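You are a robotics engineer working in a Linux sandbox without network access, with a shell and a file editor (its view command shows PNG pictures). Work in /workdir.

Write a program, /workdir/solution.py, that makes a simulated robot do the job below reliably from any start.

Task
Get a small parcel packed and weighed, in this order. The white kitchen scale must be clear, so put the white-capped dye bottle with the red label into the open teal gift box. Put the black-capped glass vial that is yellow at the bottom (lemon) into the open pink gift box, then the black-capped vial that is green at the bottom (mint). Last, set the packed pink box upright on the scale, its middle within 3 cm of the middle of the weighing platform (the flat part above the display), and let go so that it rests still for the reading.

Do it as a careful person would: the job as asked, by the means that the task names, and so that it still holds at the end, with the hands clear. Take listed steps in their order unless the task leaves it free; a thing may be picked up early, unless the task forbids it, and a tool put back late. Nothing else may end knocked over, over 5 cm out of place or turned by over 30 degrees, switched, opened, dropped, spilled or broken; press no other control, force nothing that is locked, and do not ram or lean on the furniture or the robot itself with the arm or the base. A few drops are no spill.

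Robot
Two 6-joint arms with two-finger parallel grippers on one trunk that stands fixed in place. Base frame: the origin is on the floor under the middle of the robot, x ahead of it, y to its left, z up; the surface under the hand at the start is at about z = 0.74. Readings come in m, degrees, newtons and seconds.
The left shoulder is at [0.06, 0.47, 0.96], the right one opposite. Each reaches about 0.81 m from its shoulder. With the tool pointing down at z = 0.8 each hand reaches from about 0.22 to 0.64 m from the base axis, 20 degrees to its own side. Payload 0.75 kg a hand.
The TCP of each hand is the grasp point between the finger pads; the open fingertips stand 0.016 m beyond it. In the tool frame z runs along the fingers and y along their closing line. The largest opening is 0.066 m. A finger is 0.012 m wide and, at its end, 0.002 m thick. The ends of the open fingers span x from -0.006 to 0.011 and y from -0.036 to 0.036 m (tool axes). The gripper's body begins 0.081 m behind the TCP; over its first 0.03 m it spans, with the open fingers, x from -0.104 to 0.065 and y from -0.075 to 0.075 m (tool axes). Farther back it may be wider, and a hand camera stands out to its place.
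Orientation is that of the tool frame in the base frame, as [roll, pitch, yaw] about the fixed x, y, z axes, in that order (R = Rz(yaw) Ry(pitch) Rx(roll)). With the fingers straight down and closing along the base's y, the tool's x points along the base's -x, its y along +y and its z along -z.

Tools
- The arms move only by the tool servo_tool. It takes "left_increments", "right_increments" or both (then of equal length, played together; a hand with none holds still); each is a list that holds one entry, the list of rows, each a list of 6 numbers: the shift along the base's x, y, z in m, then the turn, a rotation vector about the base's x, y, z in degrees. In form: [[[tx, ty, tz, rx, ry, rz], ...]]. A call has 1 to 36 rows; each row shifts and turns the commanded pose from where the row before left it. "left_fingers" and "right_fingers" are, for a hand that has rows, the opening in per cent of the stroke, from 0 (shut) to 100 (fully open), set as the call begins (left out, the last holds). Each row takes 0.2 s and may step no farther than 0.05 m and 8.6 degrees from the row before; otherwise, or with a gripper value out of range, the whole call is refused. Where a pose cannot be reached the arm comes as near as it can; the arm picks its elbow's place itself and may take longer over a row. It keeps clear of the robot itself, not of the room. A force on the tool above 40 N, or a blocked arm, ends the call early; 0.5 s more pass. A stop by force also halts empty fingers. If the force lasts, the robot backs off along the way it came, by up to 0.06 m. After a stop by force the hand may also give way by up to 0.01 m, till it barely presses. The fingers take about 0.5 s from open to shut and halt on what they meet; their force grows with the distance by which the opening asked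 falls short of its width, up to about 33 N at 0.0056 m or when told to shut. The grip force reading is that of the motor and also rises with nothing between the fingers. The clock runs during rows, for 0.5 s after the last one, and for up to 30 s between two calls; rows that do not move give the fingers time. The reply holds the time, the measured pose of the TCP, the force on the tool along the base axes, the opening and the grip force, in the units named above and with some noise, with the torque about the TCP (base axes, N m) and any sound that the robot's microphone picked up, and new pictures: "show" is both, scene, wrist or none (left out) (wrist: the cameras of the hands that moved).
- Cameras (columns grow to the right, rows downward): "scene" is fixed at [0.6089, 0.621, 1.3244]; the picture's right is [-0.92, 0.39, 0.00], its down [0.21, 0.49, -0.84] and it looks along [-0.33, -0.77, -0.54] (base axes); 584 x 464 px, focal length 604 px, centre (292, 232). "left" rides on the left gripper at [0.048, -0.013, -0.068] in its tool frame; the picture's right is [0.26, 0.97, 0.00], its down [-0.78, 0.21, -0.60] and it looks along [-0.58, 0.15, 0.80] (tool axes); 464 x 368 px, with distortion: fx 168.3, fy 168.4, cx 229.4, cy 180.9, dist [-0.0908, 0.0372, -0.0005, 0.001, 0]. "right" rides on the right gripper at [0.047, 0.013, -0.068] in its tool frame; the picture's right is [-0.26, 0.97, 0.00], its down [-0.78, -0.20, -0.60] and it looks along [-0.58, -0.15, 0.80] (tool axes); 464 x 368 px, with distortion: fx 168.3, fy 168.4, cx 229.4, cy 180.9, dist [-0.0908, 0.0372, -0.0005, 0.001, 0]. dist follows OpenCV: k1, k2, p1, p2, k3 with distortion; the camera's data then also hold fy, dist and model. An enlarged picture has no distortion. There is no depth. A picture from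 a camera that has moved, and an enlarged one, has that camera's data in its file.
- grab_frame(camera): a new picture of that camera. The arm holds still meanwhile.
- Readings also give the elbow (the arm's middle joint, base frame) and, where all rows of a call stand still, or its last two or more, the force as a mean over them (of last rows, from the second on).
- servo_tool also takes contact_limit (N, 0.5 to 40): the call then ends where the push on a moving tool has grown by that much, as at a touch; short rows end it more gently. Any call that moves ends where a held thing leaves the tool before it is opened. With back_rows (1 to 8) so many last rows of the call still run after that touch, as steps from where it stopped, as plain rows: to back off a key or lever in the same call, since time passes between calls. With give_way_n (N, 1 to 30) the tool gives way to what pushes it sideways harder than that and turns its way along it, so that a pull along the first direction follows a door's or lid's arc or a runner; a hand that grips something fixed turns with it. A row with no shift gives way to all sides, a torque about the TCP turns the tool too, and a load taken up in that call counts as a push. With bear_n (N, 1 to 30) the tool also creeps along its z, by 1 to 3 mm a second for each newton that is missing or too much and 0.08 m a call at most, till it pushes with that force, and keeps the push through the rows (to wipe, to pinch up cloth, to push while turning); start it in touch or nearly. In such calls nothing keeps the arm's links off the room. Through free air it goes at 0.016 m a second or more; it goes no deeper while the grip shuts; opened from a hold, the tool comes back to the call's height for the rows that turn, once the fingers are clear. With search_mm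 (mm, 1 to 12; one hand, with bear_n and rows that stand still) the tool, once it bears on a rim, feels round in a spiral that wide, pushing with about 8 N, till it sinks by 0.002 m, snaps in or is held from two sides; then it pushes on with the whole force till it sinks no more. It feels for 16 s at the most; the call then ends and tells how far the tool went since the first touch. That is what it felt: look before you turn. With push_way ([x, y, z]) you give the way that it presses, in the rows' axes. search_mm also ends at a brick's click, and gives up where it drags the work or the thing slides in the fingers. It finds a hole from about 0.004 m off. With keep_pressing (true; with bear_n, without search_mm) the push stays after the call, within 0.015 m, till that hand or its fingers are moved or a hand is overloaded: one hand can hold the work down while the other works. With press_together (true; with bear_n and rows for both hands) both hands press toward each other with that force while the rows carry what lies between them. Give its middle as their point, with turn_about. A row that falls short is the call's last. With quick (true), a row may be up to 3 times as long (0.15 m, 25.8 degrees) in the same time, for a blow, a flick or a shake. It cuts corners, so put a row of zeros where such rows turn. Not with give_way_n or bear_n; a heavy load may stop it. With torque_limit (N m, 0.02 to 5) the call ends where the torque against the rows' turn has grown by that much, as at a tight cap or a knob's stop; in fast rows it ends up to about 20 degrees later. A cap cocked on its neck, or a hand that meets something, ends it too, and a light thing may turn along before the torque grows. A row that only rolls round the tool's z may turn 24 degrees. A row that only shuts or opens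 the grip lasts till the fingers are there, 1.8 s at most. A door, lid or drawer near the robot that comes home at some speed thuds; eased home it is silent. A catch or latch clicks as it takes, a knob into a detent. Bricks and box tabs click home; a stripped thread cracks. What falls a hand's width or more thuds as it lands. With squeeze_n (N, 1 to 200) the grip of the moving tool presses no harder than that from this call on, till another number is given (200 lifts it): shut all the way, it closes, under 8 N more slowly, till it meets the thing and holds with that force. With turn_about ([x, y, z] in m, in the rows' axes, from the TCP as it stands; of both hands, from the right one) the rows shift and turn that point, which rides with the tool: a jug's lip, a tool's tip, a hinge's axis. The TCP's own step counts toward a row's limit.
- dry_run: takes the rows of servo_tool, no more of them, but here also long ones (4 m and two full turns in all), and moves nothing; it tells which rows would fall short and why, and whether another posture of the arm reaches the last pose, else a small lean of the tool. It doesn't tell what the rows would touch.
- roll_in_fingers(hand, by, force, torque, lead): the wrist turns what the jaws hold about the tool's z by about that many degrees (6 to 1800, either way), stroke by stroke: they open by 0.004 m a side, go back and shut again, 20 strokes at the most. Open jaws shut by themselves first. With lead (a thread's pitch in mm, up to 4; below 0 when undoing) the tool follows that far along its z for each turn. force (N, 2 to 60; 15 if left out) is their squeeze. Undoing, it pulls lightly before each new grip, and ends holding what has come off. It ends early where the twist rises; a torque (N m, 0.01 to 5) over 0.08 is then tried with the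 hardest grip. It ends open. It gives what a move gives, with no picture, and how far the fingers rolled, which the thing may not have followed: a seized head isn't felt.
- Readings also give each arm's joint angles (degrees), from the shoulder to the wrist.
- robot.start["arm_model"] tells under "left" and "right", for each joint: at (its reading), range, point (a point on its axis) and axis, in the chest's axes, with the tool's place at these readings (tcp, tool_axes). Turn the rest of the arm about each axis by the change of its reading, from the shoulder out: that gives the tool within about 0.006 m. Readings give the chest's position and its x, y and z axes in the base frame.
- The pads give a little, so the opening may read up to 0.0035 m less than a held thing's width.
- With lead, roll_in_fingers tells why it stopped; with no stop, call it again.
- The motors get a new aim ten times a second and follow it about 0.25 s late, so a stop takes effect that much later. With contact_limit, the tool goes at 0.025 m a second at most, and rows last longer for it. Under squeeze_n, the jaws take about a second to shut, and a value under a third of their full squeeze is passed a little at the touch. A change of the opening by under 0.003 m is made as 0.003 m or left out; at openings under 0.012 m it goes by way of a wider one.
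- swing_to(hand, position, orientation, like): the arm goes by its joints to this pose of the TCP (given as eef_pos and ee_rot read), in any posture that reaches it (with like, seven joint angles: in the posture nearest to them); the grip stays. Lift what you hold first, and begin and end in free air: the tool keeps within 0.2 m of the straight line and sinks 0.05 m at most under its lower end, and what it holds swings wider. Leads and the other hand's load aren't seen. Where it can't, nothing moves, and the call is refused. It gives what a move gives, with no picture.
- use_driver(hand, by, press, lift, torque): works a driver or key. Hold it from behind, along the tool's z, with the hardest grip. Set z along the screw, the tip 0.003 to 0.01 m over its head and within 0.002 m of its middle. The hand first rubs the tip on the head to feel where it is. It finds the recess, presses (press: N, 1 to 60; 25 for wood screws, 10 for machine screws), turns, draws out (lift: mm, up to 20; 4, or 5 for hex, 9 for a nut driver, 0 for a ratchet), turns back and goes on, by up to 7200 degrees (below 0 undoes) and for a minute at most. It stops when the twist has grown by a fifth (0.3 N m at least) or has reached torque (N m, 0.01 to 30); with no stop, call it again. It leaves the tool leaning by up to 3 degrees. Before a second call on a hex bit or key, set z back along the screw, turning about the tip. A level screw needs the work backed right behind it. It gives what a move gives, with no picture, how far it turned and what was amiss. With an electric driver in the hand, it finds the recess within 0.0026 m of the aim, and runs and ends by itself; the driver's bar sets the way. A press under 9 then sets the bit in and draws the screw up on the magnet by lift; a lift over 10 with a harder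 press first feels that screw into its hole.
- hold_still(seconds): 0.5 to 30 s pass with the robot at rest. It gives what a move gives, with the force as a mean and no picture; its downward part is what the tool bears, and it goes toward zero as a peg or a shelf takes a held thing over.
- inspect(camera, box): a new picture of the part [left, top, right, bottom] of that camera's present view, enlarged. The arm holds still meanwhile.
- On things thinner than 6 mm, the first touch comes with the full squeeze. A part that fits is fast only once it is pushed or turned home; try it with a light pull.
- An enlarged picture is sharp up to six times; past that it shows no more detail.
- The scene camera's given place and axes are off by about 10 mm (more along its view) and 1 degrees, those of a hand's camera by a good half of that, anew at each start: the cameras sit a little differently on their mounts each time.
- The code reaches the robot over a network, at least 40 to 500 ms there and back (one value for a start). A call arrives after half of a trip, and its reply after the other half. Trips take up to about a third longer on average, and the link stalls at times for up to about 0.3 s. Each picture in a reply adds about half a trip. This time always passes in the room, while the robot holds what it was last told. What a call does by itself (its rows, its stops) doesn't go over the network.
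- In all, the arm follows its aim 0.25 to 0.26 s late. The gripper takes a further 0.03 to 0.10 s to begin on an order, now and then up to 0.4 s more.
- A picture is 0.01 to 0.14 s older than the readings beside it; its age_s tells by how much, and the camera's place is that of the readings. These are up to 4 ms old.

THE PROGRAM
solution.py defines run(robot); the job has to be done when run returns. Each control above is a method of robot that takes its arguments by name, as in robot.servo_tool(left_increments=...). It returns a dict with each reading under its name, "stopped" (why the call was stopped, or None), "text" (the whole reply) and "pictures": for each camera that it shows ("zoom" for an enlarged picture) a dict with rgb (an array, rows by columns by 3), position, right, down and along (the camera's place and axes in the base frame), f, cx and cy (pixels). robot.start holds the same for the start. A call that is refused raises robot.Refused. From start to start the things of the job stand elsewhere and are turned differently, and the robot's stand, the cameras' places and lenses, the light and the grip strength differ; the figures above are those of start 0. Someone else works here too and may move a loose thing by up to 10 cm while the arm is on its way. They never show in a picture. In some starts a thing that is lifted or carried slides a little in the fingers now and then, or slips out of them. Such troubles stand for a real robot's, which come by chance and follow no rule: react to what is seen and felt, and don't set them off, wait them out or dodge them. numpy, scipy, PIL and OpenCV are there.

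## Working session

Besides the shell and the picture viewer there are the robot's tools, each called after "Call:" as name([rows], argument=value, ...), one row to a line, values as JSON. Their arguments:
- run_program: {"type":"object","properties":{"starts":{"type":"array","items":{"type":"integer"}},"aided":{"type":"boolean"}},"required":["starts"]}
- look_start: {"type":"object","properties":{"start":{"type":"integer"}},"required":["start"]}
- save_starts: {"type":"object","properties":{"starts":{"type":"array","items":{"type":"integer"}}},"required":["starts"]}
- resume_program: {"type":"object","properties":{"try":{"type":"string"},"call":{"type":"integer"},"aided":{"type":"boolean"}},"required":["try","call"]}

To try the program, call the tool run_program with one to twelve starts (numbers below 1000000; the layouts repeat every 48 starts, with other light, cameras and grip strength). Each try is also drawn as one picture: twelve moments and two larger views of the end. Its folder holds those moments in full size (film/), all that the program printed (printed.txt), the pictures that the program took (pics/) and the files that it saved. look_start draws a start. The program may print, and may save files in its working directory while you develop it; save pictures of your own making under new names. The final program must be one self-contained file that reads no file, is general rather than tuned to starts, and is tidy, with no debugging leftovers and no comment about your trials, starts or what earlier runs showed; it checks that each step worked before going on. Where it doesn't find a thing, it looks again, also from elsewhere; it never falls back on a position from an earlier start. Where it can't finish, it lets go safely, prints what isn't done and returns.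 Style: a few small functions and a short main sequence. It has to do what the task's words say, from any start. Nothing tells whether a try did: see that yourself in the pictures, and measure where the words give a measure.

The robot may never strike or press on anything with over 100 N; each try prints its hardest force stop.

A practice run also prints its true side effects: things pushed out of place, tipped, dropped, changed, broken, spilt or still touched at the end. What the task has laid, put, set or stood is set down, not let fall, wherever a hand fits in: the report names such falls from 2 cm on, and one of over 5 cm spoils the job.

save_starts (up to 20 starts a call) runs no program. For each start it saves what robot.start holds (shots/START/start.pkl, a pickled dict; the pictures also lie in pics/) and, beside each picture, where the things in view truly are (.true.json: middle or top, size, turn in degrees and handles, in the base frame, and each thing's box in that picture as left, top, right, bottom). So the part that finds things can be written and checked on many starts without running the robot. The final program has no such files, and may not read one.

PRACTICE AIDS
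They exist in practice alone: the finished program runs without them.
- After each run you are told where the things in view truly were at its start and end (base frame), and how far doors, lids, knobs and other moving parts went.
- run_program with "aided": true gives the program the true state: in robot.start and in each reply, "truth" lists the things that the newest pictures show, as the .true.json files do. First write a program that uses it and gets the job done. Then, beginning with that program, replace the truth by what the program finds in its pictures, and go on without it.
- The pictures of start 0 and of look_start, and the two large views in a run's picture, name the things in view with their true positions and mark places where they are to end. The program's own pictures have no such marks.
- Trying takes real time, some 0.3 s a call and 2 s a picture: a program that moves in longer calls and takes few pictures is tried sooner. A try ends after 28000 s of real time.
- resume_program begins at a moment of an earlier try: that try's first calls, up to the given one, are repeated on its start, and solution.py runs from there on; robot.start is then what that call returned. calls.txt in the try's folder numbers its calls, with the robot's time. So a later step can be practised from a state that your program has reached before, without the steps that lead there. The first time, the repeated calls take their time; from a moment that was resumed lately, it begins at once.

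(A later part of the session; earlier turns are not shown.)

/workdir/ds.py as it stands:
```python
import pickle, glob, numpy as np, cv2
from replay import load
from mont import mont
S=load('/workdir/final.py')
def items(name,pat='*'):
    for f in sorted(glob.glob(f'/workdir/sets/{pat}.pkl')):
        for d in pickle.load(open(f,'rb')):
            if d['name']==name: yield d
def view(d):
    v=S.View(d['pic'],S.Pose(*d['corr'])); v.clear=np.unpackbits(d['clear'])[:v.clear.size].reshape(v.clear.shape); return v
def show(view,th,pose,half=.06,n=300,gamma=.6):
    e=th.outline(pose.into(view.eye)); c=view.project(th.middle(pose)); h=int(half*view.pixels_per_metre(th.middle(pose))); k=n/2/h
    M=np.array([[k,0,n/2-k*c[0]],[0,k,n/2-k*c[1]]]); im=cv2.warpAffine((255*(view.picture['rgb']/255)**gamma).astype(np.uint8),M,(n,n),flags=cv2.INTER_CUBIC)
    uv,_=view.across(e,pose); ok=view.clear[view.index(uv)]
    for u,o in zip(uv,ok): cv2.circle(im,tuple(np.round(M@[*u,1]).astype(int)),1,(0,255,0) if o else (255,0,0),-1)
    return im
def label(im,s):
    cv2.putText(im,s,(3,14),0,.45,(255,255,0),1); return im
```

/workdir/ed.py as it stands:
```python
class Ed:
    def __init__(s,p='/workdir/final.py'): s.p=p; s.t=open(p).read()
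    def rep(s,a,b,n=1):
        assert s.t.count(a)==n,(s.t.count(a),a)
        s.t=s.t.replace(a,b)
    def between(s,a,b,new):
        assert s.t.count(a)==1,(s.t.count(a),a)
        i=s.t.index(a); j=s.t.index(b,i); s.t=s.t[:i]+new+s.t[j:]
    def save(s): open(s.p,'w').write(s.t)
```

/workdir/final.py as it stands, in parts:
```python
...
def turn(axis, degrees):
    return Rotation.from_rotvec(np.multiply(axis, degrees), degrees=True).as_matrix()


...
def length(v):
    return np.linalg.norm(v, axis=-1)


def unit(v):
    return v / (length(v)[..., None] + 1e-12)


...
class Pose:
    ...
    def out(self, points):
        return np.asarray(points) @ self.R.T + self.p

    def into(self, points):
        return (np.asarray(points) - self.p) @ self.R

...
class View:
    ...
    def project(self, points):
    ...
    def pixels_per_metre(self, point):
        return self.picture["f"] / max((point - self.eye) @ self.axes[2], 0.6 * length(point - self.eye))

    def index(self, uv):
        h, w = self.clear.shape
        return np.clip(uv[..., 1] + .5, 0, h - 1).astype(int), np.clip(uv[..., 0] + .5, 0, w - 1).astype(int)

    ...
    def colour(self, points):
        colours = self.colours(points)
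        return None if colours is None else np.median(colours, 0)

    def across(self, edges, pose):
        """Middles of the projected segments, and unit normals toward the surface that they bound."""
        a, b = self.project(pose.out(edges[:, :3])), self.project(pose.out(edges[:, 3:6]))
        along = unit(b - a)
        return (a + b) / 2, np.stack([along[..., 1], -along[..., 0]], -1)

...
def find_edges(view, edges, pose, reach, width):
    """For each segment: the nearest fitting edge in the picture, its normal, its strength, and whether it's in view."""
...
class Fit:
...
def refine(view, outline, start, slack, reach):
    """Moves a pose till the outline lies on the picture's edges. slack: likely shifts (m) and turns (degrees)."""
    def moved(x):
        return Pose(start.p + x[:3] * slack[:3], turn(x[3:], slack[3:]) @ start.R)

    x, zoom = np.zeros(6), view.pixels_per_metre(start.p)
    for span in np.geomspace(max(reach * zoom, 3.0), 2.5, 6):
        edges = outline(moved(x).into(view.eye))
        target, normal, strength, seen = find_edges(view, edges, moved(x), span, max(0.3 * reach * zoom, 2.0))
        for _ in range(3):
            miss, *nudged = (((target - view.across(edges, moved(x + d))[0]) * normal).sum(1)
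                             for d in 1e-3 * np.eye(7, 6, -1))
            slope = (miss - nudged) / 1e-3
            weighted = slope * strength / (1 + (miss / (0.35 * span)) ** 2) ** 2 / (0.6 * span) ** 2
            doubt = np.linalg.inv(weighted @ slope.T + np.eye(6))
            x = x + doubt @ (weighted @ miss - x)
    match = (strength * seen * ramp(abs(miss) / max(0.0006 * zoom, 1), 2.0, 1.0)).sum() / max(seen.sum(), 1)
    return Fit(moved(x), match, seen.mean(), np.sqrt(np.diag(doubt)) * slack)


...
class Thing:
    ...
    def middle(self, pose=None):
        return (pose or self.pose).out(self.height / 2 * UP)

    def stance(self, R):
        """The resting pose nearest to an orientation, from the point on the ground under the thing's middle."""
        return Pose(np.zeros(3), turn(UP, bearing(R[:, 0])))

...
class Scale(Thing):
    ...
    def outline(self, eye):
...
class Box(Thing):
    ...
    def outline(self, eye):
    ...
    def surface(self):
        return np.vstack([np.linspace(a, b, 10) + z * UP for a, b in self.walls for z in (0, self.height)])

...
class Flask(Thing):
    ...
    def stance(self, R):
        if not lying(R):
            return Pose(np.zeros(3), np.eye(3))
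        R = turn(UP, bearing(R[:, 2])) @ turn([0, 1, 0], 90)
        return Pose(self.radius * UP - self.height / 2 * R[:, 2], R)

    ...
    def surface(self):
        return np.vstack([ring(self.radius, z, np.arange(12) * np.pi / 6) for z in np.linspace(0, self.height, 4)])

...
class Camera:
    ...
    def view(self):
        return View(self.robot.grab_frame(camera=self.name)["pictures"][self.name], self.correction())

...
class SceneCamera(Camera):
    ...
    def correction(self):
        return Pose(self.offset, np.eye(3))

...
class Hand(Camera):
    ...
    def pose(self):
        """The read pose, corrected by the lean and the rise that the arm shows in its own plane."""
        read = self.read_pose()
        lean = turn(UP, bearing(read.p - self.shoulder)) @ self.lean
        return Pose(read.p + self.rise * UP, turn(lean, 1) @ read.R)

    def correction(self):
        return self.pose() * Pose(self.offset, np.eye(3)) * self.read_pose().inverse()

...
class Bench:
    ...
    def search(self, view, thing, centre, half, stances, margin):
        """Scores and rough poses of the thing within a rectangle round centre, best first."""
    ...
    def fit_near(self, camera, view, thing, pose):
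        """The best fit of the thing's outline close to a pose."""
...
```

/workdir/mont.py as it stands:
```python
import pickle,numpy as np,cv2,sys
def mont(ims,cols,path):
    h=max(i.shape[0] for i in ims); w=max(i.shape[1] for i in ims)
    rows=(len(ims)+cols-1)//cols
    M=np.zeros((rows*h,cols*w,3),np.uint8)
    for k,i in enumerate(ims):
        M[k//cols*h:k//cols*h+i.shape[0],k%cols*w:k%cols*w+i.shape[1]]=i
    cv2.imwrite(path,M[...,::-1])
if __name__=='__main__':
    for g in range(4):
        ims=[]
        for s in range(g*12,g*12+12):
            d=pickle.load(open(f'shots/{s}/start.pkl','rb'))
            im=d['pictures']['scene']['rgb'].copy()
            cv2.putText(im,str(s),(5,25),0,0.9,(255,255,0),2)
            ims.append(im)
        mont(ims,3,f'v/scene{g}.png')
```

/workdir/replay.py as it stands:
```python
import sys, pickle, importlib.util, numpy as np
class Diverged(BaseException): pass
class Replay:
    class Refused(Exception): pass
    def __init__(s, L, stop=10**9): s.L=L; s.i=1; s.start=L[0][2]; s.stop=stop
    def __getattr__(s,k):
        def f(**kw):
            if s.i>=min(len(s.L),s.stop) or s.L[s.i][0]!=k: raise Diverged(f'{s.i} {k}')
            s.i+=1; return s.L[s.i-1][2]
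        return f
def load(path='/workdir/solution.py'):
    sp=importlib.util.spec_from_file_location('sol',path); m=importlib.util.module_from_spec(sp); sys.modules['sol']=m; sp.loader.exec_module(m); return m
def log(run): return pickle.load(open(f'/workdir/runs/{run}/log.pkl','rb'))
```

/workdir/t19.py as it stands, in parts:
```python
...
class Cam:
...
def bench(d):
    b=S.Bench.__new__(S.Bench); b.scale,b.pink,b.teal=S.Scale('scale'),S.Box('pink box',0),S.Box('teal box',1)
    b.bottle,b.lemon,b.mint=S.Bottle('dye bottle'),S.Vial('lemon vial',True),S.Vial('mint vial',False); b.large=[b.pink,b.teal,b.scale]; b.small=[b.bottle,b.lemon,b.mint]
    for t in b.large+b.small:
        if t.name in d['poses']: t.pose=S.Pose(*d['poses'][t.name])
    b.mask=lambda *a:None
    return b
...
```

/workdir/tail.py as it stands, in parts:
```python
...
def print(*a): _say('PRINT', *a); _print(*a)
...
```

View /workdir/v/w.png

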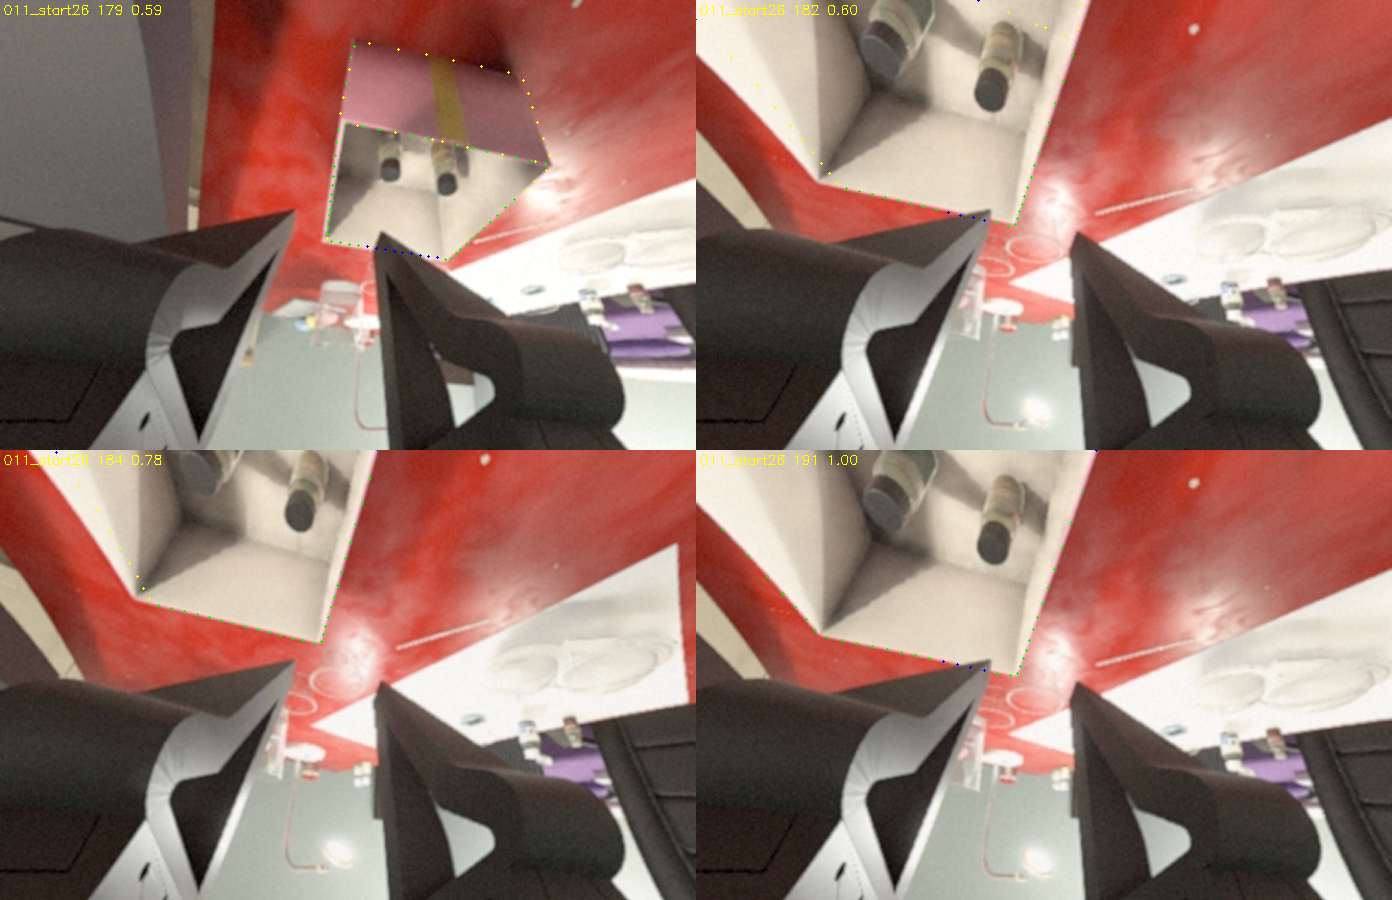

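```bash
cd /workdir && cat > t30.py <<'E'
from t19 import *
rows={}
for d in items('pink box'):
    p,R,m,s,mk=d['fit']
    if m<.55 or not mk: continue
    v=view(d); b=bench(d); pose=S.Pose(p,R); th=b.pink; eye=pose.into(v.eye)
    for a,bb in th.walls:
        if S.unit(eye-a)@S.unit(a+bb)>.25:
            pts=np.array([a+(bb-a)*al+h*S.UP for al in(.15,.25,.75,.85) for h in(.02,.05,.075)])
            c=v.colour(pose.out(pts)); o=v.colour(pose.out(np.array([a+(bb-a)*al+S.unit(a+bb)*.012 for al in np.linspace(.1,.9,9)])))
            if c is not None and o is not None:
                f=lambda c:[np.log(c[0]/c[1]),np.log(c[2]/c[1]),c.max()]
                rows.setdefault((d['run'],d['cam']),[]).append(f(c)+f(o))
for k,v in rows.items():
    v=np.array(v); print(k,len(v),'wall',np.median(v,0)[:3].round(2),'min/max blue',v[:,1].min().round(2),v[:,1].max().round(2),'out',np.median(v,0)[3:].round(2))
E
python3 t30.py
```

```text
('010_start0', 'scene') 2 wall [  0.54   0.16 105.51] min/max blue 0.15 0.16 out [ 1.32 -0.1  71.89]
('010_start0', 'left') 7 wall [ 0.49  0.18 92.24] min/max blue 0.17 0.2 out [ 1.200e+00 -4.000e-02  5.957e+01]
('010_start1', 'scene') 14 wall [  0.49   0.17 136.7 ] min/max blue 0.12 0.2 out [ 1.170e+00 -6.000e-02  8.797e+01]
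('010_start1', 'left') 6 wall [ 0.62  0.12 98.05] min/max blue 0.12 0.13 out [ 1.42 -0.16 93.73]
('010_start18', 'scene') 6 wall [4.9000e-01 1.6000e-01 2.0462e+02] min/max blue 0.15 0.16 out [  1.15  -0.12 106.35]
('010_start18', 'left') 5 wall [ 0.62  0.13 80.41] min/max blue 0.12 0.13 out [ 1.29 -0.14 82.19]
('010_start18', 'right') 10 wall [5.9000e-01 1.1000e-01 1.4863e+02] min/max blue 0.11 0.13 out [ 1.27 -0.18 94.02]
('010_start19', 'scene') 10 wall [5.2000e-01 1.7000e-01 1.7725e+02] min/max blue 0.15 0.19 out [ 1.33 -0.12 95.42]
('010_start19', 'left') 7 wall [  0.48   0.15 124.94] min/max blue 0.13 0.16 out [ 1.33 -0.11 63.72]
('010_start19', 'right') 1 wall [5.100e-01 1.700e-01 2.294e+02] min/max blue 0.17 0.17 out [ 1.1600e+00 -1.4000e-01  1.6138e+02]
('010_start36', 'scene') 4 wall [  0.46   0.15 118.65] min/max blue 0.1 0.19 out [ 7.0000e-01 -7.0000e-02  1.0182e+02]
('010_start36', 'right') 2 wall [5.8000e-01 1.3000e-01 1.7892e+02] min/max blue 0.12 0.13 out [  1.41  -0.19 120.56]
('010_start36', 'left') 5 wall [4.700e-01 8.000e-02 8.848e+01] min/max blue 0.07 0.09 out [ 5.0000e-02 -5.0000e-02  1.2973e+02]
('010_start5', 'scene') 6 wall [4.6000e-01 1.5000e-01 2.1608e+02] min/max blue 0.15 0.16 out [ 1.23 -0.09 87.62]
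('010_start5', 'left') 11 wall [5.4000e-01 1.2000e-01 1.6323e+02] min/max blue 0.12 0.13 out [  1.27  -0.2  106.66]
('010_start7', 'scene') 1 wall [5.2000e-01 1.2000e-01 1.8294e+02] min/max blue 0.12 0.12 out [ 1.33 -0.17 81.54]
('010_start7', 'left') 2 wall [6.100e-01 5.000e-02 9.672e+01] min/max blue 0.04 0.05 out [ 1.46 -0.28 96.9 ]
('011_start10', 'scene') 2 wall [  0.52   0.14 134.88] min/max blue 0.13 0.15 out [ 1.52 -0.15 78.4 ]
('011_start10', 'left') 10 wall [5.1000e-01 1.0000e-01 1.0769e+02] min/max blue 0.09 0.11 out [ 1.45 -0.12 98.47]
('011_start10', 'right') 4 wall [5.5000e-01 1.4000e-01 2.0757e+02] min/max blue 0.13 0.15 out [  1.34  -0.15 146.66]
('011_start17', 'scene') 2 wall [  0.54   0.12 100.14] min/max blue 0.11 0.13 out [ 0.76 -0.12 56.  ]
('011_start17', 'right') 2 wall [5.0000e-01 1.5000e-01 1.5749e+02] min/max blue 0.15 0.16 out [  1.25  -0.14 106.66]
('011_start17', 'left') 6 wall [4.7000e-01 1.0000e-01 1.2325e+02] min/max blue 0.07 0.11 out [ 1.4  -0.18 68.82]
('011_start19', 'scene') 5 wall [5.2000e-01 1.7000e-01 1.7748e+02] min/max blue 0.16 0.18 out [ 1.2300e+00 -9.0000e-02  1.1125e+02]
('011_start19', 'left') 7 wall [  0.48   0.15 125.53] min/max blue 0.13 0.16 out [ 1.31 -0.1  62.13]
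('011_start19', 'right') 4 wall [5.1000e-01 1.7000e-01 2.2658e+02] min/max blue 0.17 0.17 out [ 1.2000e+00 -1.2000e-01  1.5633e+02]
('011_start24', 'left') 1 wall [4.7000e-01 1.8000e-01 2.2342e+02] min/max blue 0.18 0.18 out [ 1.2800e+00 -6.0000e-02  1.4289e+02]
('011_start24', 'right') 2 wall [5.5000e-01 1.2000e-01 1.8746e+02] min/max blue 0.12 0.13 out [  1.32  -0.16 132.19]
('011_start24', 'scene') 1 wall [4.5000e-01 1.1000e-01 2.3248e+02] min/max blue 0.11 0.11 out [ 4.0000e-02 -2.0000e-02  2.0781e+02]
('011_start26', 'scene') 5 wall [5.7000e-01 8.0000e-02 1.1633e+02] min/max blue 0.08 0.09 out [ 1.47 -0.31 75.55]
('011_start26', 'left') 6 wall [ 5.4000e-01 -1.0000e-02  1.1997e+02] min/max blue -0.01 0.04 out [  1.45  -0.38 101.14]
('011_start3', 'scene') 2 wall [5.4000e-01 1.4000e-01 1.9049e+02] min/max blue 0.14 0.14 out [  1.31  -0.12 105.91]
('011_start3', 'right') 2 wall [5.5000e-01 1.7000e-01 1.8841e+02] min/max blue 0.17 0.17 out [  1.29  -0.17 126.56]
('011_start3', 'left') 4 wall [4.0000e-01 9.0000e-02 1.0119e+02] min/max blue 0.09 0.09 out [ 0.75 -0.08 57.83]
('011_start4', 'scene') 4 wall [  0.52   0.18 177.86] min/max blue 0.17 0.18 out [ 6.6000e-01 -7.0000e-02  1.0801e+02]
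('011_start4', 'left') 3 wall [5.8000e-01 1.1000e-01 1.5139e+02] min/max blue 0.11 0.11 out [  1.4   -0.23 104.07]
('011_start6', 'scene') 3 wall [  0.53   0.19 186.66] min/max blue 0.18 0.2 out [ 3.000e-01 -1.000e-02  8.829e+01]
('011_start6', 'right') 2 wall [5.40e-01 1.50e-01 1.93e+02] min/max blue 0.13 0.16 out [ 1.39 -0.13 99.57]
('011_start6', 'left') 5 wall [  0.52   0.2  156.87] min/max blue 0.19 0.21 out [ 1.57 -0.15 98.78]
('011_start7', 'scene') 1 wall [5.2000e-01 1.3000e-01 1.8299e+02] min/max blue 0.13 0.13 out [ 1.33 -0.17 81.7 ]
('011_start7', 'left') 3 wall [6.100e-01 5.000e-02 9.232e+01] min/max blue 0.04 0.06 out [ 1.4  -0.26 87.29]
('011_start7', 'right') 1 wall [5.2000e-01 1.1000e-01 1.7454e+02] min/max blue 0.11 0.11 out [ 0.000e+00 -3.000e-02  7.363e+01]
('011_start9', 'scene') 4 wall [5.0000e-01 1.9000e-01 1.9642e+02] min/max blue 0.18 0.21 out [  0.63  -0.   167.17]
('011_start9', 'right') 3 wall [5.000e-01 2.000e-01 2.204e+02] min/max blue 0.19 0.21 out [ 1.1900e+00 -4.0000e-02  1.4682e+02]
('011_start9', 'left') 6 wall [5.3000e-01 1.4000e-01 1.8674e+02] min/max blue 0.13 0.15 out [ 1.4400e+00 -1.0000e-01  1.1239e+02]
```

```bash
cd /workdir && cat > t31.py <<'E'
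from t19 import *
from replay import log
rows={}
def cast(rgb):
    rgb=cv2.GaussianBlur(rgb.astype(np.float32),(0,0),.8)+6
    r,g,b=np.moveaxis(rgb,2,0); w,bl=np.log(r/g),np.log(b/g)
    k=(np.hypot(w,bl)<.25)&(g>70)&(rgb.max(2)<245)
    return np.array([np.median(w[k]),np.median(bl[k])])
for d in items('pink box'):
    p,R,m,s,mk=d['fit']
    if m<.55: continue
    v=view(d); b=bench(d); pose=S.Pose(p,R); th=b.pink; eye=pose.into(v.eye)
    if np.linalg.norm(th.middle(pose)-d['truth']['centre'])>.025: continue
    for a,bb in th.walls:
        if S.unit(eye-a)@S.unit(a+bb)>.25:
            pts=np.array([a+(bb-a)*al+h*S.UP for al in(.15,.25,.75,.85) for h in(.02,.05,.075)])
            c=v.colour(pose.out(pts))
            if c is not None:
                rows.setdefault((d['run'],d['cam']),[]).append([np.log(c[0]/c[1]),np.log(c[2]/c[1]),*cast(d['pic']['rgb'])])
A=[]
for (run,cam),v in rows.items():
    c=cast(log(run)[0][2]['pictures'][cam]['rgb']); v=np.array(v); A.append([*np.median(v,0),*c])
    print(run,cam,np.round(A[-1],2))
A=np.array(A); print(A[:,:2].std(0),(A[:,:2]-A[:,2:4]).std(0),(A[:,:2]-A[:,4:]).std(0),(A[:,:2]-A[:,4:]).mean(0),A[:,4:].mean(0))
E
python3 t31.py | tail -48
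```

```text
010_start0 scene [ 0.54  0.16  0.   -0.   -0.   -0.  ]
010_start0 left [ 0.49  0.18 -0.05  0.02 -0.08  0.03]
010_start1 scene [ 0.49  0.18  0.01 -0.01  0.01 -0.  ]
010_start1 left [ 0.62  0.12  0.04 -0.01  0.04 -0.02]
010_start18 scene [ 0.49  0.16 -0.01 -0.02 -0.01 -0.02]
010_start18 left [ 0.62  0.13  0.01 -0.    0.01 -0.02]
010_start18 right [ 0.59  0.11 -0.   -0.03  0.01 -0.04]
010_start19 scene [ 0.52  0.17 -0.01 -0.01 -0.01 -0.01]
010_start19 left [ 0.49  0.16 -0.04  0.02 -0.03  0.  ]
010_start19 right [ 0.51  0.17  0.02 -0.01 -0.03 -0.02]
010_start36 scene [ 0.46  0.15 -0.01 -0.01 -0.01 -0.01]
010_start36 right [ 0.58  0.13  0.02 -0.04  0.03 -0.05]
010_start36 left [ 0.47  0.08  0.02 -0.04  0.04 -0.05]
010_start5 scene [ 0.46  0.15 -0.04 -0.02 -0.04 -0.02]
010_start5 left [ 0.54  0.12 -0.01 -0.05 -0.01 -0.05]
010_start7 scene [ 0.52  0.12  0.02 -0.08  0.02 -0.07]
010_start7 left [ 0.61  0.05  0.03 -0.08  0.04 -0.09]
011_start10 scene [ 0.52  0.14  0.02 -0.01  0.02 -0.01]
011_start10 left [ 0.51  0.1   0.03 -0.02  0.03 -0.02]
011_start10 right [ 0.55  0.14  0.01 -0.    0.01 -0.01]
011_start17 scene [ 0.54  0.12  0.01 -0.03  0.01 -0.03]
011_start17 right [ 0.5   0.15 -0.06 -0.   -0.07 -0.01]
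011_start17 left [ 0.47  0.1   0.01 -0.06  0.01 -0.06]
011_start19 scene [ 0.52  0.17 -0.01 -0.01 -0.01 -0.01]
011_start19 left [ 0.48  0.16 -0.04  0.02 -0.03  0.  ]
011_start19 right [ 0.51  0.17  0.01 -0.01 -0.03 -0.02]
011_start24 left [ 0.47  0.18 -0.03  0.   -0.05  0.01]
011_start24 right [ 0.55  0.12 -0.05 -0.01 -0.03 -0.02]
011_start24 scene [ 0.45  0.11 -0.04  0.   -0.04  0.  ]
011_start26 scene [ 0.57  0.08  0.02 -0.07  0.01 -0.06]
011_start26 left [ 0.53  0.01  0.03 -0.09  0.02 -0.11]
011_start3 scene [ 0.54  0.14  0.01 -0.04  0.01 -0.03]
011_start3 right [ 0.55  0.17  0.02 -0.01  0.01 -0.03]
011_start3 left [ 0.4   0.09 -0.01 -0.02 -0.02 -0.03]
011_start4 scene [ 0.52  0.18  0.   -0.01  0.   -0.01]
011_start4 left [ 0.58  0.11  0.03 -0.02  0.03 -0.05]
011_start6 scene [ 0.53  0.19  0.01 -0.01  0.01 -0.01]
011_start6 right [ 0.54  0.15 -0.   -0.02  0.04 -0.02]
011_start6 left [0.51 0.19 0.02 0.04 0.02 0.05]
011_start7 scene [ 0.52  0.13  0.02 -0.08  0.02 -0.07]
011_start7 left [ 0.62  0.04  0.04 -0.08  0.04 -0.09]
011_start7 right [ 0.51  0.12 -0.   -0.05  0.02 -0.05]
011_start9 scene [ 0.5   0.19 -0.03  0.   -0.02  0.01]
011_start9 right [ 0.5   0.2  -0.01  0.02 -0.04  0.02]
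011_start9 left [ 0.53  0.14  0.01 -0.02  0.   -0.03]
[0.04622243 0.04119481] [0.03961848 0.02624749] [0.03815211 0.02238188] [0.52342963 0.16148426] [-0.00079158 -0.02546567]
```

```bash
cd /workdir && cp final.py final_v2.py && python3 - <<'E'
from ed import Ed
e=Ed()
e.rep('''class View:
    """A picture with its corrected camera, and a map for each kind of surface."""

    def __init__(self, picture, correction):
''','''def colour_cast(picture):
    """The tint of a picture's grey surfaces, as a factor for each channel."""
    rgb = cv2.blur(picture["rgb"], (3, 3)).reshape(-1, 3) + 6.0
    tint = rgb / rgb[:, 1:2]
    grey = (length(np.log(tint)) < 0.25) & (rgb[:, 1] > 70) & (rgb.max(1) < 245)
    return np.median(tint[grey], 0) if grey.mean() > 0.02 else np.ones(3)


class View:
    """A picture with its corrected camera, and a map for each kind of surface."""

    def __init__(self, picture, correction, cast):
''')
e.rep('''self.rgb = cv2.GaussianBlur(picture["rgb"].astype(np.float32), (0, 0), 0.8) + 6
''','''self.rgb = (cv2.GaussianBlur(picture["rgb"].astype(np.float32), (0, 0), 0.8) + 6) / cast.astype(np.float32)
''')
e.rep('''    def pixels_per_metre(self, point):
        return self.picture["f"] / max((point - self.eye) @ self.axes[2], 0.6 * length(point - self.eye))
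''','''    def pixels_per_metre(self, points):
        return self.picture["f"] / np.maximum((points - self.eye) @ self.axes[2], 0.6 * length(points - self.eye))
''')
e.rep('''    width = max(margin * view.pixels_per_metre(places.mean(0)), 1.5)
    contrast, seen = view.contrast(uv, normal * width, edges[:, 6].astype(int))
''','''    width = np.maximum(margin * view.pixels_per_metre(Pose(places.mean(0), R).out(edges[:, :3])), 1.5)
    contrast, seen = view.contrast(uv, normal * width[:, None], edges[:, 6].astype(int))
''')
e.rep('''    offsets = np.linspace(-reach, reach, 2 * int(2 * reach) + 1)
    probe = uv[:, None] + offsets[:, None] * normal[:, None]
    kind = edges[:, 6:].astype(int)
    fits, seen = view.contrast(probe, normal[:, None] * width, kind)
''','''    offsets = np.linspace(-1, 1, 2 * int(2 * min(reach.max(), 40)) + 1)
    probe = uv[:, None] + offsets[:, None] * (normal * reach[:, None])[:, None]
    kind = edges[:, 6:].astype(int)
    fits, seen = view.contrast(probe, (normal * width[:, None])[:, None], kind)
''')
e.rep("(1 - 0.5 * (offsets / reach) ** 2)","(1 - 0.5 * offsets ** 2)")
e.rep('''    x, zoom = np.zeros(6), view.pixels_per_metre(start.p)
    for span in np.geomspace(max(reach * zoom, 3.0), 2.5, 6):
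        edges = outline(moved(x).into(view.eye))
        target, normal, strength, seen = find_edges(view, edges, moved(x), span, max(0.3 * reach * zoom, 2.0))
''','''    x = np.zeros(6)
    for stage in range(6):
        edges = outline(moved(x).into(view.eye))
        zoom = view.pixels_per_metre(moved(x).out(edges[:, :3]))
        span = np.geomspace(np.maximum(reach * zoom, 3.0), 2.5, 6)[stage]
        target, normal, strength, seen = find_edges(view, edges, moved(x), span, np.maximum(0.3 * reach * zoom, 2.0))
''')
e.rep("max(0.0006 * zoom, 1)","np.maximum(0.0006 * zoom, 1)")
e.rep('''        self.doubt = 2.5

    def view(self):
        return View(self.robot.grab_frame(camera=self.name)["pictures"][self.name], self.correction())
''','''        self.cast = colour_cast(robot.start["pictures"][name])
        self.doubt = 2.5

    def view_of(self, picture):
        return View(picture, self.correction(), self.cast)

    def view(self):
        return self.view_of(self.robot.grab_frame(camera=self.name)["pictures"][self.name])
''')
e.rep('''return View(self.robot.inspect(camera=self.name, box=box)["pictures"]["zoom"], self.correction())''','''return self.view_of(self.robot.inspect(camera=self.name, box=box)["pictures"]["zoom"])''')
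e.rep('''View(self.reading["pictures"][self.name], self.correction()), self.pose()''','''self.view_of(self.reading["pictures"][self.name]), self.pose()''')
e.rep('''view = View(view.picture, self.active.correction())''','''view = self.active.view_of(view.picture)''')
e.save()
E
cat > ds.py <<'E'
import pickle, glob, numpy as np, cv2, os, functools
from replay import load, log
from mont import mont
S=load(os.environ.get('SOL','/workdir/final.py'))
def items(name,pat='*'):
    for f in sorted(glob.glob(f'/workdir/sets/{pat}.pkl')):
        for d in pickle.load(open(f,'rb')):
            if d['name']==name: yield d
@functools.cache
def casts(run): return {k:S.colour_cast(p) for k,p in log(run)[0][2]['pictures'].items()}
def view(d):
    v=S.View(d['pic'],S.Pose(*d['corr']),*([casts(d['run'])[d['cam']]] if hasattr(S,'colour_cast') else [])); v.clear=np.unpackbits(d['clear'])[:v.clear.size].reshape(v.clear.shape); return v
def show(view,th,pose,half=.06,n=300,gamma=.6):
    e=th.outline(pose.into(view.eye)); c=view.project(th.middle(pose)); h=int(half*view.pixels_per_metre(th.middle(pose))); k=n/2/h
    M=np.array([[k,0,n/2-k*c[0]],[0,k,n/2-k*c[1]]]); im=cv2.warpAffine((255*(view.picture['rgb']/255)**gamma).astype(np.uint8),M,(n,n),flags=cv2.INTER_CUBIC)
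    uv,_=view.across(e,pose); ok=view.clear[view.index(uv)]
    for u,o in zip(uv,ok): cv2.circle(im,tuple(np.round(M@[*u,1]).astype(int)),1,(0,255,0) if o else (255,0,0),-1)
    return im
def label(im,s):
    cv2.putText(im,s,(3,14),0,.45,(255,255,0),1); return im
E
cat > t32.py <<'E'
"""refit all recorded inputs with the present code; store results"""
from t19 import *
out={}
for name in sys.argv[2:]:
  name=name.replace('_',' ')
  for i,d in enumerate(items(name,os.environ.get('PAT','01*'))):
    if not d['known'] or not d['truth']: continue
    b=bench(d); th={t.name:t for t in b.large+b.small}[name]; v=view(d); st=S.Pose(*d['start'])
    if np.linalg.norm(th.middle(st)-d['truth']['centre'])>.06: continue
    f=b.fit_near(Cam(d),v,th,st)
    out[name,d['run'],d['call'],i]=(d['cam'],f.match,f.seen,f.marks,((th.middle(f.pose)-d['truth']['centre'])*1000).round(0))
pickle.dump(out,open(sys.argv[1],'wb'))
E
cat > t33.py <<'E'
import pickle,sys,numpy as np
A,B=(pickle.load(open(f,'rb')) for f in sys.argv[1:3]); R={}
for k in A:
    if k not in B: continue
    a,b=A[k],B[k]
    if a[2]<.25 and b[2]<.25: continue
    R.setdefault((k[0],a[0]=='scene'),[]).append((a[1],b[1],np.linalg.norm(a[4]),np.linalg.norm(b[4]),a[3] is False,b[3] is False))
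    if np.linalg.norm(a[4]-b[4])>6 or abs(a[1]-b[1])>.2 or a[3]!=b[3]: print(k[0],k[1][2:],k[2],a[0],f'| {a[1]:.2f} {a[2]:.2f}',a[3],a[4],f'| {b[1]:.2f} {b[2]:.2f}',b[3],b[4])
for k,r in R.items():
    r=np.array(r); print(k,len(r),'match',np.percentile(r[:,:2],[2,10,50],0).T.round(2).tolist(),'err',np.percentile(r[:,2:4],[50,90,98],0).T.round(1).tolist(),r[:,4:].sum(0))
E
(SOL=/workdir/final_v2.py python3 t32.py /tmp/a.pk pink_box teal_box scale &  python3 t32.py /tmp/b.pk pink_box teal_box scale; wait); python3 t33.py /tmp/a.pk /tmp/b.pk
```

```text
pink box 0_start7 22 left | 0.82 0.30 True [-9.  9. -5.] | 0.92 0.29 True [-10.   5. -10.]
pink box 1_start26 179 left | 0.59 0.88 True [ 2. -1.  0.] | 0.85 0.88 True [ 1. -3.  2.]
pink box 1_start6 169 left | 0.67 0.71 None [-5. 13. 11.] | 0.46 0.73 None [-2.  9.  5.]
pink box 1_start7 12 left | 0.77 0.31 True [-10.   5. -10.] | 0.97 0.31 True [ -9.   2. -11.]
pink box 1_start7 123 right | 0.56 0.54 None [16.  4.  6.] | 0.86 0.46 None [12.  3.  6.]
teal box 0_start0 54 left | 0.62 0.37 True [3. 2. 0.] | 0.40 0.37 True [ 5.  3. -1.]
teal box 0_start36 16 left | 0.67 0.47 True [ -5. -10.   4.] | 0.68 0.48 True [  0. -15.   1.]
teal box 0_start36 23 left | 0.66 0.51 True [ 8. -7.  0.] | 0.65 0.51 True [15. -6. -1.]
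teal box 1_start17 12 left | 0.84 0.30 True [17. 23. -2.] | 0.83 0.30 True [ 1. 12. 10.]
teal box 1_start26 17 left | 0.53 0.55 True [-1.  5. -9.] | 0.52 0.60 True [-14.   7.  -1.]
teal box 1_start7 43 left | 0.60 0.77 True [12. -1.  6.] | 0.64 0.76 True [12. -7.  5.]
teal box 1_start9 21 left | 0.60 0.59 True [-14. -15.  -8.] | 0.56 0.59 True [-13.  -8.  -7.]
scale 0_start7 19 right | 0.94 0.41 True [ -6. -26. -11.] | 0.72 0.39 True [ -7. -26.  -5.]
scale 1_start3 9 right | 0.89 0.46 True [15.  5.  1.] | 0.50 0.32 False [-20.  -7.  11.]
scale 1_start7 9 right | 0.93 0.39 True [ -6. -27. -10.] | 0.70 0.37 None [ -5. -28.  -3.]
scale 1_start9 21 left | 1.00 0.32 None [-14.   1.  -5.] | 0.96 0.30 None [-19.  -2.  -1.]
('pink box', False) 312 match [[0.56, 0.71, 0.88], [0.56, 0.72, 0.91]] err [[6.1, 14.0, 19.5], [6.2, 14.2, 20.2]] [0. 0.]
('pink box', True) 29 match [[0.76, 0.79, 0.89], [0.79, 0.81, 0.91]] err [[10.7, 14.2, 17.2], [10.7, 14.8, 16.3]] [0. 0.]
('teal box', False) 205 match [[0.54, 0.62, 0.8], [0.54, 0.62, 0.8]] err [[10.0, 16.3, 23.6], [10.0, 16.6, 22.9]] [1. 1.]
('teal box', True) 5 match [[0.75, 0.77, 0.8], [0.75, 0.77, 0.79]] err [[9.6, 12.0, 12.6], [8.9, 10.5, 11.0]] [0. 0.]
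('scale', False) 178 match [[0.81, 0.88, 0.97], [0.72, 0.87, 0.96]] err [[7.1, 15.5, 23.4], [7.0, 16.2, 25.2]] [3. 4.]
('scale', True) 26 match [[0.85, 0.93, 0.97], [0.84, 0.92, 0.98]] err [[9.0, 13.8, 14.2], [9.7, 13.7, 14.1]] [0. 0.]
```

```bash
cd /workdir && cat > t34.py <<'E'
from t19 import *; import sys
ims=[]
def draw(v,th,pose,txt):
    k=1.0; im=cv2.resize((255*(v.picture['rgb']/255)**.7).astype(np.uint8),None,fx=k,fy=k,interpolation=cv2.INTER_CUBIC)
    e=th.outline(pose.into(v.eye)); uv,_=v.across(e,pose); n=len(e); tg,n,st,seen=S.find_edges(v,e,pose,np.full(n,2.5),np.full(n,2.))
    for u,o,s,t in zip(uv,seen,st,tg): cv2.circle(im,tuple(np.round((u+.5)*k-.5).astype(int)),1,(0,0,255) if not o else (0,255,0) if s>.6 and np.linalg.norm(t-u)<1.6 else (255,255,0),-1)
    ims.append(label(im[:300],txt))
for a in sys.argv[1:]:
  name,run,call=a.split(':'); name=name.replace('_',' ')
  for d in items(name,run):
    if d['call']==int(call) and d['known']:
        b=bench(d); th={t.name:t for t in b.large+b.small}[name]; v=view(d); st=S.Pose(*d['start'])
        draw(v,th,st,f'{run} {call} start')
        r=b.search(v,th,th.middle(st),np.full(2,.025),[th.stance(S.turn(S.UP,a)@st.R) for a in(0,-6,6)],th.margin)[0]
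        draw(v,th,r[1],f'search {r[0]:.2f} {((r[1].p-st.p)*1000).round()}')
        f=b.fit_near(Cam(d),v,th,st); draw(v,th,f.pose,f'{f.match:.2f} {((f.pose.p-st.p)*1000).round()} {np.degrees(f.pose.R[:2,2]).round(1)}'); break
mont(ims,3,'v/w.png')
E
python3 t34.py pink_box:011_start26:182 pink_box:011_start26:184 pink_box:011_start6:169 teal_box:011_start9:21
```

```text
(no output)
```

View /workdir/v/w.png

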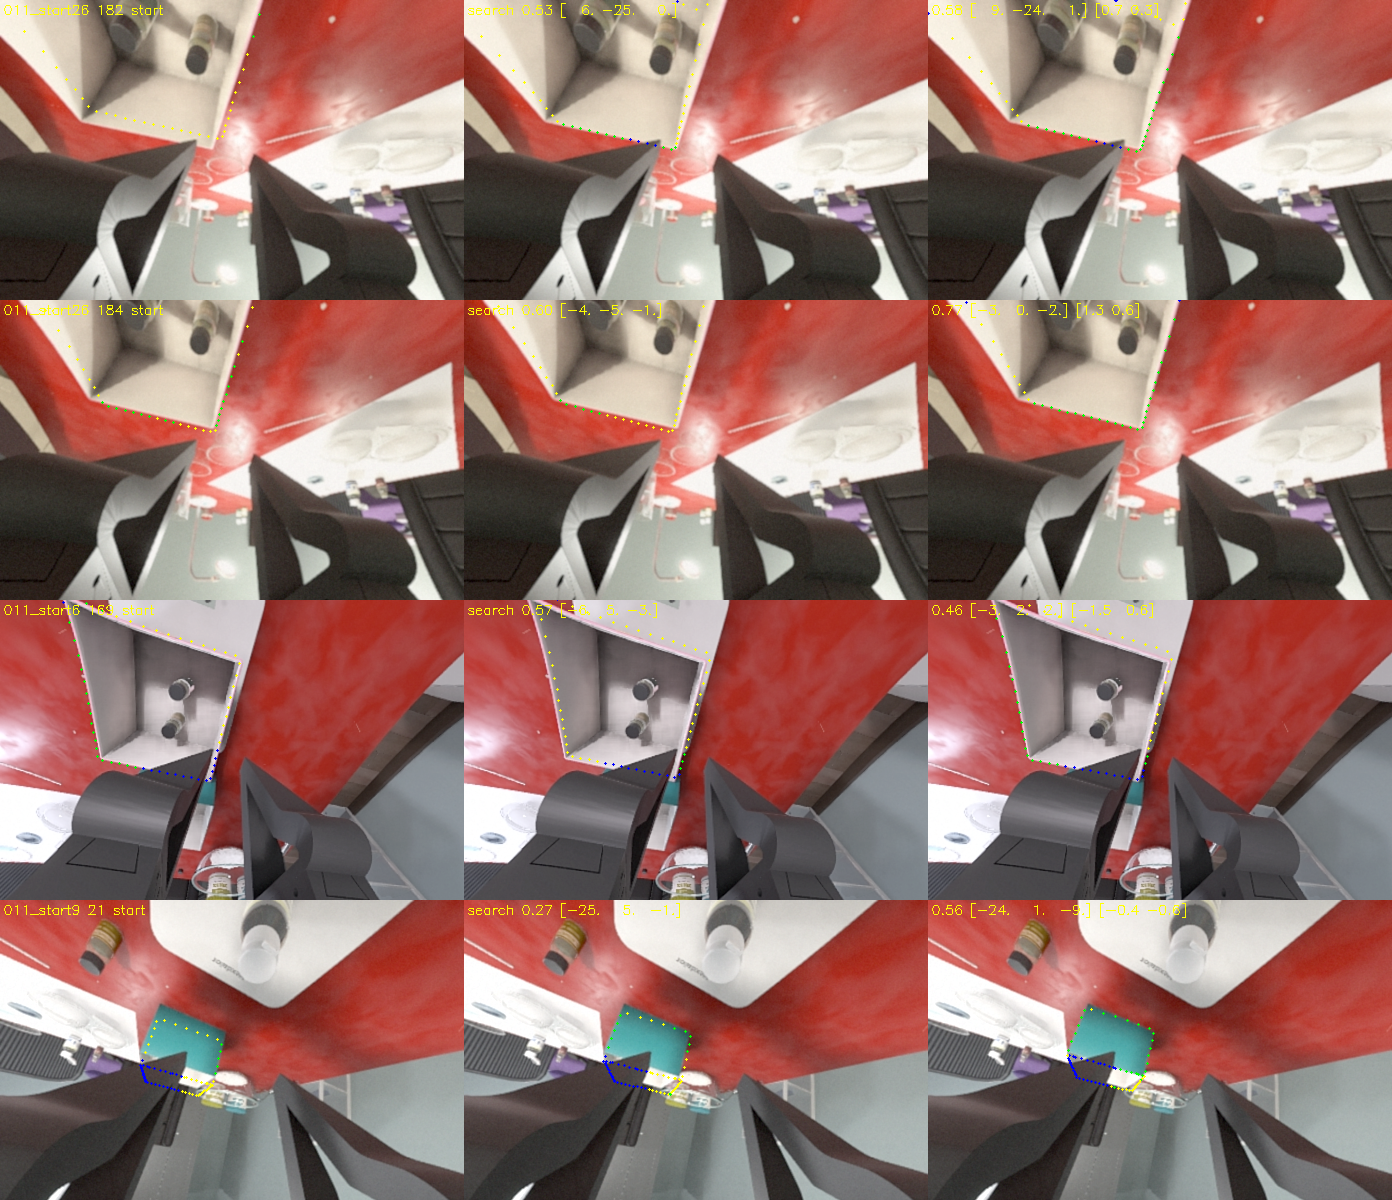

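```bash
cd /workdir && python3 - <<'E'
from ed import Ed
e=Ed()
e.rep("zoom = view.pixels_per_metre(moved(x).out(edges[:, :3]))","zoom = np.maximum(view.pixels_per_metre(moved(x).out(edges[:, :3])), view.pixels_per_metre(start.p))")
e.save()
t=open('final.py').read()
a="weighted = slope * strength / (1 + (miss / (0.35 * span)) ** 2) ** 2 / (0.6 * span) ** 2"
assert a in t
open('/tmp/v1.py','w').write(t.replace(a,"weighted = slope * strength / (1 + (miss / (0.35 * span)) ** 2) ** 2 / (1 + 0.2 * span) ** 2"))
open('/tmp/v2.py','w').write(t.replace(a,"weighted = slope * strength / (1 + (miss / (0.6 * span - 0.6)) ** 2) ** 2 / (1 + 0.2 * span) ** 2"))
E
(SOL=/tmp/v1.py python3 t32.py /tmp/c.pk pink_box teal_box scale &  SOL=/tmp/v2.py python3 t32.py /tmp/d.pk pink_box teal_box scale; wait); python3 t33.py /tmp/a.pk /tmp/c.pk; echo; python3 t33.py /tmp/a.pk /tmp/d.pk
```

```text
pink box 0_start19 101 right | 0.43 0.41 None [ 2.  7. -3.] | 0.54 0.43 None [-0.  0. -3.]
pink box 0_start7 22 left | 0.82 0.30 True [-9.  9. -5.] | 0.94 0.29 True [-10.   5. -10.]
pink box 1_start26 17 left | 0.77 0.31 True [ 22. -40.  -1.] | 0.94 0.31 True [ 21. -33.   2.]
pink box 1_start26 179 left | 0.59 0.88 True [ 2. -1.  0.] | 0.84 0.88 True [ 1. -3.  2.]
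pink box 1_start26 182 left | 0.60 0.49 None [ 10. -25.   1.] | 1.00 0.39 None [  1. -11.  10.]
pink box 1_start26 184 left | 0.78 0.44 None [  7. -24.  -0.] | 1.00 0.41 None [  0. -12.  11.]
pink box 1_start7 12 left | 0.77 0.31 True [-10.   5. -10.] | 0.98 0.31 True [ -8.   3. -11.]
teal box 0_start0 54 left | 0.62 0.37 True [3. 2. 0.] | 0.40 0.37 True [ 5.  4. -0.]
teal box 0_start18 13 left | 0.68 0.52 True [-16.  16.  -4.] | 0.74 0.52 True [ -9.  14. -11.]
teal box 0_start36 23 left | 0.66 0.51 True [ 8. -7.  0.] | 0.66 0.51 True [15. -6. -1.]
teal box 1_start17 12 left | 0.84 0.30 True [17. 23. -2.] | 0.83 0.30 True [ 1. 12. 11.]
teal box 1_start4 42 left | 0.84 0.84 None [ 0. -3. -1.] | 0.77 0.84 True [ 0. -4. -1.]
teal box 1_start7 47 left | 0.63 0.32 True [10. -2. 10.] | 0.69 0.39 True [23.  5.  1.]
scale 1_start3 9 right | 0.89 0.46 True [15.  5.  1.] | 0.52 0.29 False [-20.  -4.  10.]
('pink box', False) 312 match [[0.56, 0.71, 0.88], [0.57, 0.73, 0.91]] err [[6.1, 14.0, 19.5], [6.1, 14.2, 18.7]] [0. 0.]
('pink box', True) 29 match [[0.76, 0.79, 0.89], [0.79, 0.81, 0.91]] err [[10.7, 14.2, 17.2], [10.7, 14.5, 16.9]] [0. 0.]
('teal box', False) 205 match [[0.54, 0.62, 0.8], [0.55, 0.62, 0.8]] err [[10.0, 16.3, 23.6], [10.0, 16.8, 22.3]] [1. 1.]
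('teal box', True) 5 match [[0.75, 0.77, 0.8], [0.75, 0.76, 0.79]] err [[9.6, 12.0, 12.6], [9.0, 11.3, 12.3]] [0. 0.]
('scale', False) 178 match [[0.81, 0.88, 0.97], [0.77, 0.88, 0.96]] err [[7.1, 15.5, 23.4], [7.1, 15.6, 24.6]] [3. 4.]
('scale', True) 26 match [[0.85, 0.93, 0.97], [0.84, 0.92, 0.98]] err [[9.0, 13.8, 14.2], [9.3, 13.8, 14.2]] [0. 0.]

pink box 0_start19 101 right | 0.43 0.41 None [ 2.  7. -3.] | 0.52 0.41 None [-0.  1. -3.]
pink box 0_start7 22 left | 0.82 0.30 True [-9.  9. -5.] | 0.93 0.29 True [-10.   5. -10.]
pink box 1_start26 179 left | 0.59 0.88 True [ 2. -1.  0.] | 0.83 0.88 True [ 1. -3.  2.]
pink box 1_start26 182 left | 0.60 0.49 None [ 10. -25.   1.] | 1.00 0.39 None [  1. -11.  10.]
pink box 1_start26 184 left | 0.78 0.44 None [  7. -24.  -0.] | 1.00 0.41 None [  0. -12.  11.]
pink box 1_start6 140 left | 0.43 0.45 None [3. 8. 4.] | 0.59 0.46 None [ 4. 17. 12.]
pink box 1_start7 12 left | 0.77 0.31 True [-10.   5. -10.] | 0.99 0.31 True [ -8.   3. -10.]
teal box 0_start0 54 left | 0.62 0.37 True [3. 2. 0.] | 0.39 0.37 True [ 5.  4. -1.]
teal box 0_start18 13 left | 0.68 0.52 True [-16.  16.  -4.] | 0.73 0.52 True [ -1.  11. -17.]
teal box 0_start36 16 left | 0.67 0.47 True [ -5. -10.   4.] | 0.69 0.48 True [ -0. -14.   2.]
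teal box 0_start36 23 left | 0.66 0.51 True [ 8. -7.  0.] | 0.65 0.51 True [14. -6. -1.]
teal box 1_start17 12 left | 0.84 0.30 True [17. 23. -2.] | 0.86 0.30 True [ 4. 14.  9.]
teal box 1_start26 17 left | 0.53 0.55 True [-1.  5. -9.] | 0.71 0.55 True [-24.   7.  11.]
teal box 1_start4 12 left | 0.71 0.43 True [10. -4. 13.] | 0.79 0.41 True [19. -5.  6.]
teal box 1_start4 42 left | 0.84 0.84 None [ 0. -3. -1.] | 0.77 0.84 True [ 0. -4. -1.]
teal box 1_start7 43 left | 0.60 0.77 True [12. -1.  6.] | 0.73 0.74 True [ 7. -6.  9.]
scale 1_start3 9 right | 0.89 0.46 True [15.  5.  1.] | 0.52 0.30 False [-20.  -4.  10.]
('pink box', False) 312 match [[0.56, 0.71, 0.88], [0.59, 0.74, 0.91]] err [[6.1, 14.0, 19.5], [6.1, 14.4, 18.4]] [0. 0.]
('pink box', True) 29 match [[0.76, 0.79, 0.89], [0.79, 0.81, 0.91]] err [[10.7, 14.2, 17.2], [10.5, 14.9, 16.5]] [0. 0.]
('teal box', False) 205 match [[0.54, 0.62, 0.8], [0.55, 0.63, 0.8]] err [[10.0, 16.3, 23.6], [10.0, 17.1, 22.3]] [1. 1.]
('teal box', True) 5 match [[0.75, 0.77, 0.8], [0.76, 0.76, 0.81]] err [[9.6, 12.0, 12.6], [8.9, 12.0, 13.3]] [0. 0.]
('scale', False) 178 match [[0.81, 0.88, 0.97], [0.77, 0.88, 0.96]] err [[7.1, 15.5, 23.4], [7.1, 15.6, 24.3]] [3. 4.]
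('scale', True) 26 match [[0.85, 0.93, 0.97], [0.85, 0.92, 0.98]] err [[9.0, 13.8, 14.2], [8.9, 13.6, 14.4]] [0. 0.]
```

```bash
cd /workdir && cp /tmp/v1.py final.py && (SOL=/workdir/final_v2.py python3 t32.py /tmp/e.pk dye_bottle lemon_vial mint_vial &  python3 t32.py /tmp/f.pk dye_bottle lemon_vial mint_vial; wait); python3 t33.py /tmp/e.pk /tmp/f.pk
```

```text
lemon vial 0_start36 85 scene | 0.62 0.71 None [-4. -6. -3.] | 0.63 0.71 True [-3. -5. -2.]
lemon vial 0_start5 194 scene | 0.75 0.44 None [ 1. -8.  4.] | 0.80 0.44 None [-4. -6. -0.]
mint vial 0_start0 96 right | 0.46 1.00 False [ 2. -4.  3.] | 0.91 1.00 True [7. 5. 1.]
mint vial 1_start17 76 right | 0.98 1.00 True [ 1. -5. -0.] | 0.97 1.00 None [ 2. -5. -1.]
mint vial 1_start3 78 right | 1.00 1.00 True [ 2. -1. -2.] | 0.97 1.00 True [  5.   0. -12.]
('dye bottle', False) 84 match [[0.71, 0.77, 0.83], [0.73, 0.77, 0.85]] err [[8.2, 10.7, 14.7], [8.1, 10.8, 14.9]] [0. 0.]
('dye bottle', True) 1 match [[0.93, 0.93, 0.93], [0.93, 0.93, 0.93]] err [[10.5, 10.5, 10.5], [10.5, 10.5, 10.5]] [0. 0.]
('lemon vial', False) 108 match [[0.79, 0.91, 0.98], [0.83, 0.91, 0.98]] err [[5.9, 11.1, 12.8], [5.8, 11.0, 12.7]] [0. 0.]
('lemon vial', True) 7 match [[0.64, 0.7, 0.99], [0.65, 0.73, 0.99]] err [[6.6, 11.4, 14.2], [6.2, 10.3, 14.0]] [0. 0.]
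('mint vial', False) 73 match [[0.6, 0.88, 0.98], [0.85, 0.88, 0.98]] err [[5.1, 7.9, 10.6], [5.0, 7.9, 12.6]] [1. 0.]
('mint vial', True) 3 match [[0.68, 0.72, 0.91], [0.69, 0.73, 0.92]] err [[8.1, 10.6, 11.1], [7.9, 10.6, 11.1]] [0. 0.]
```

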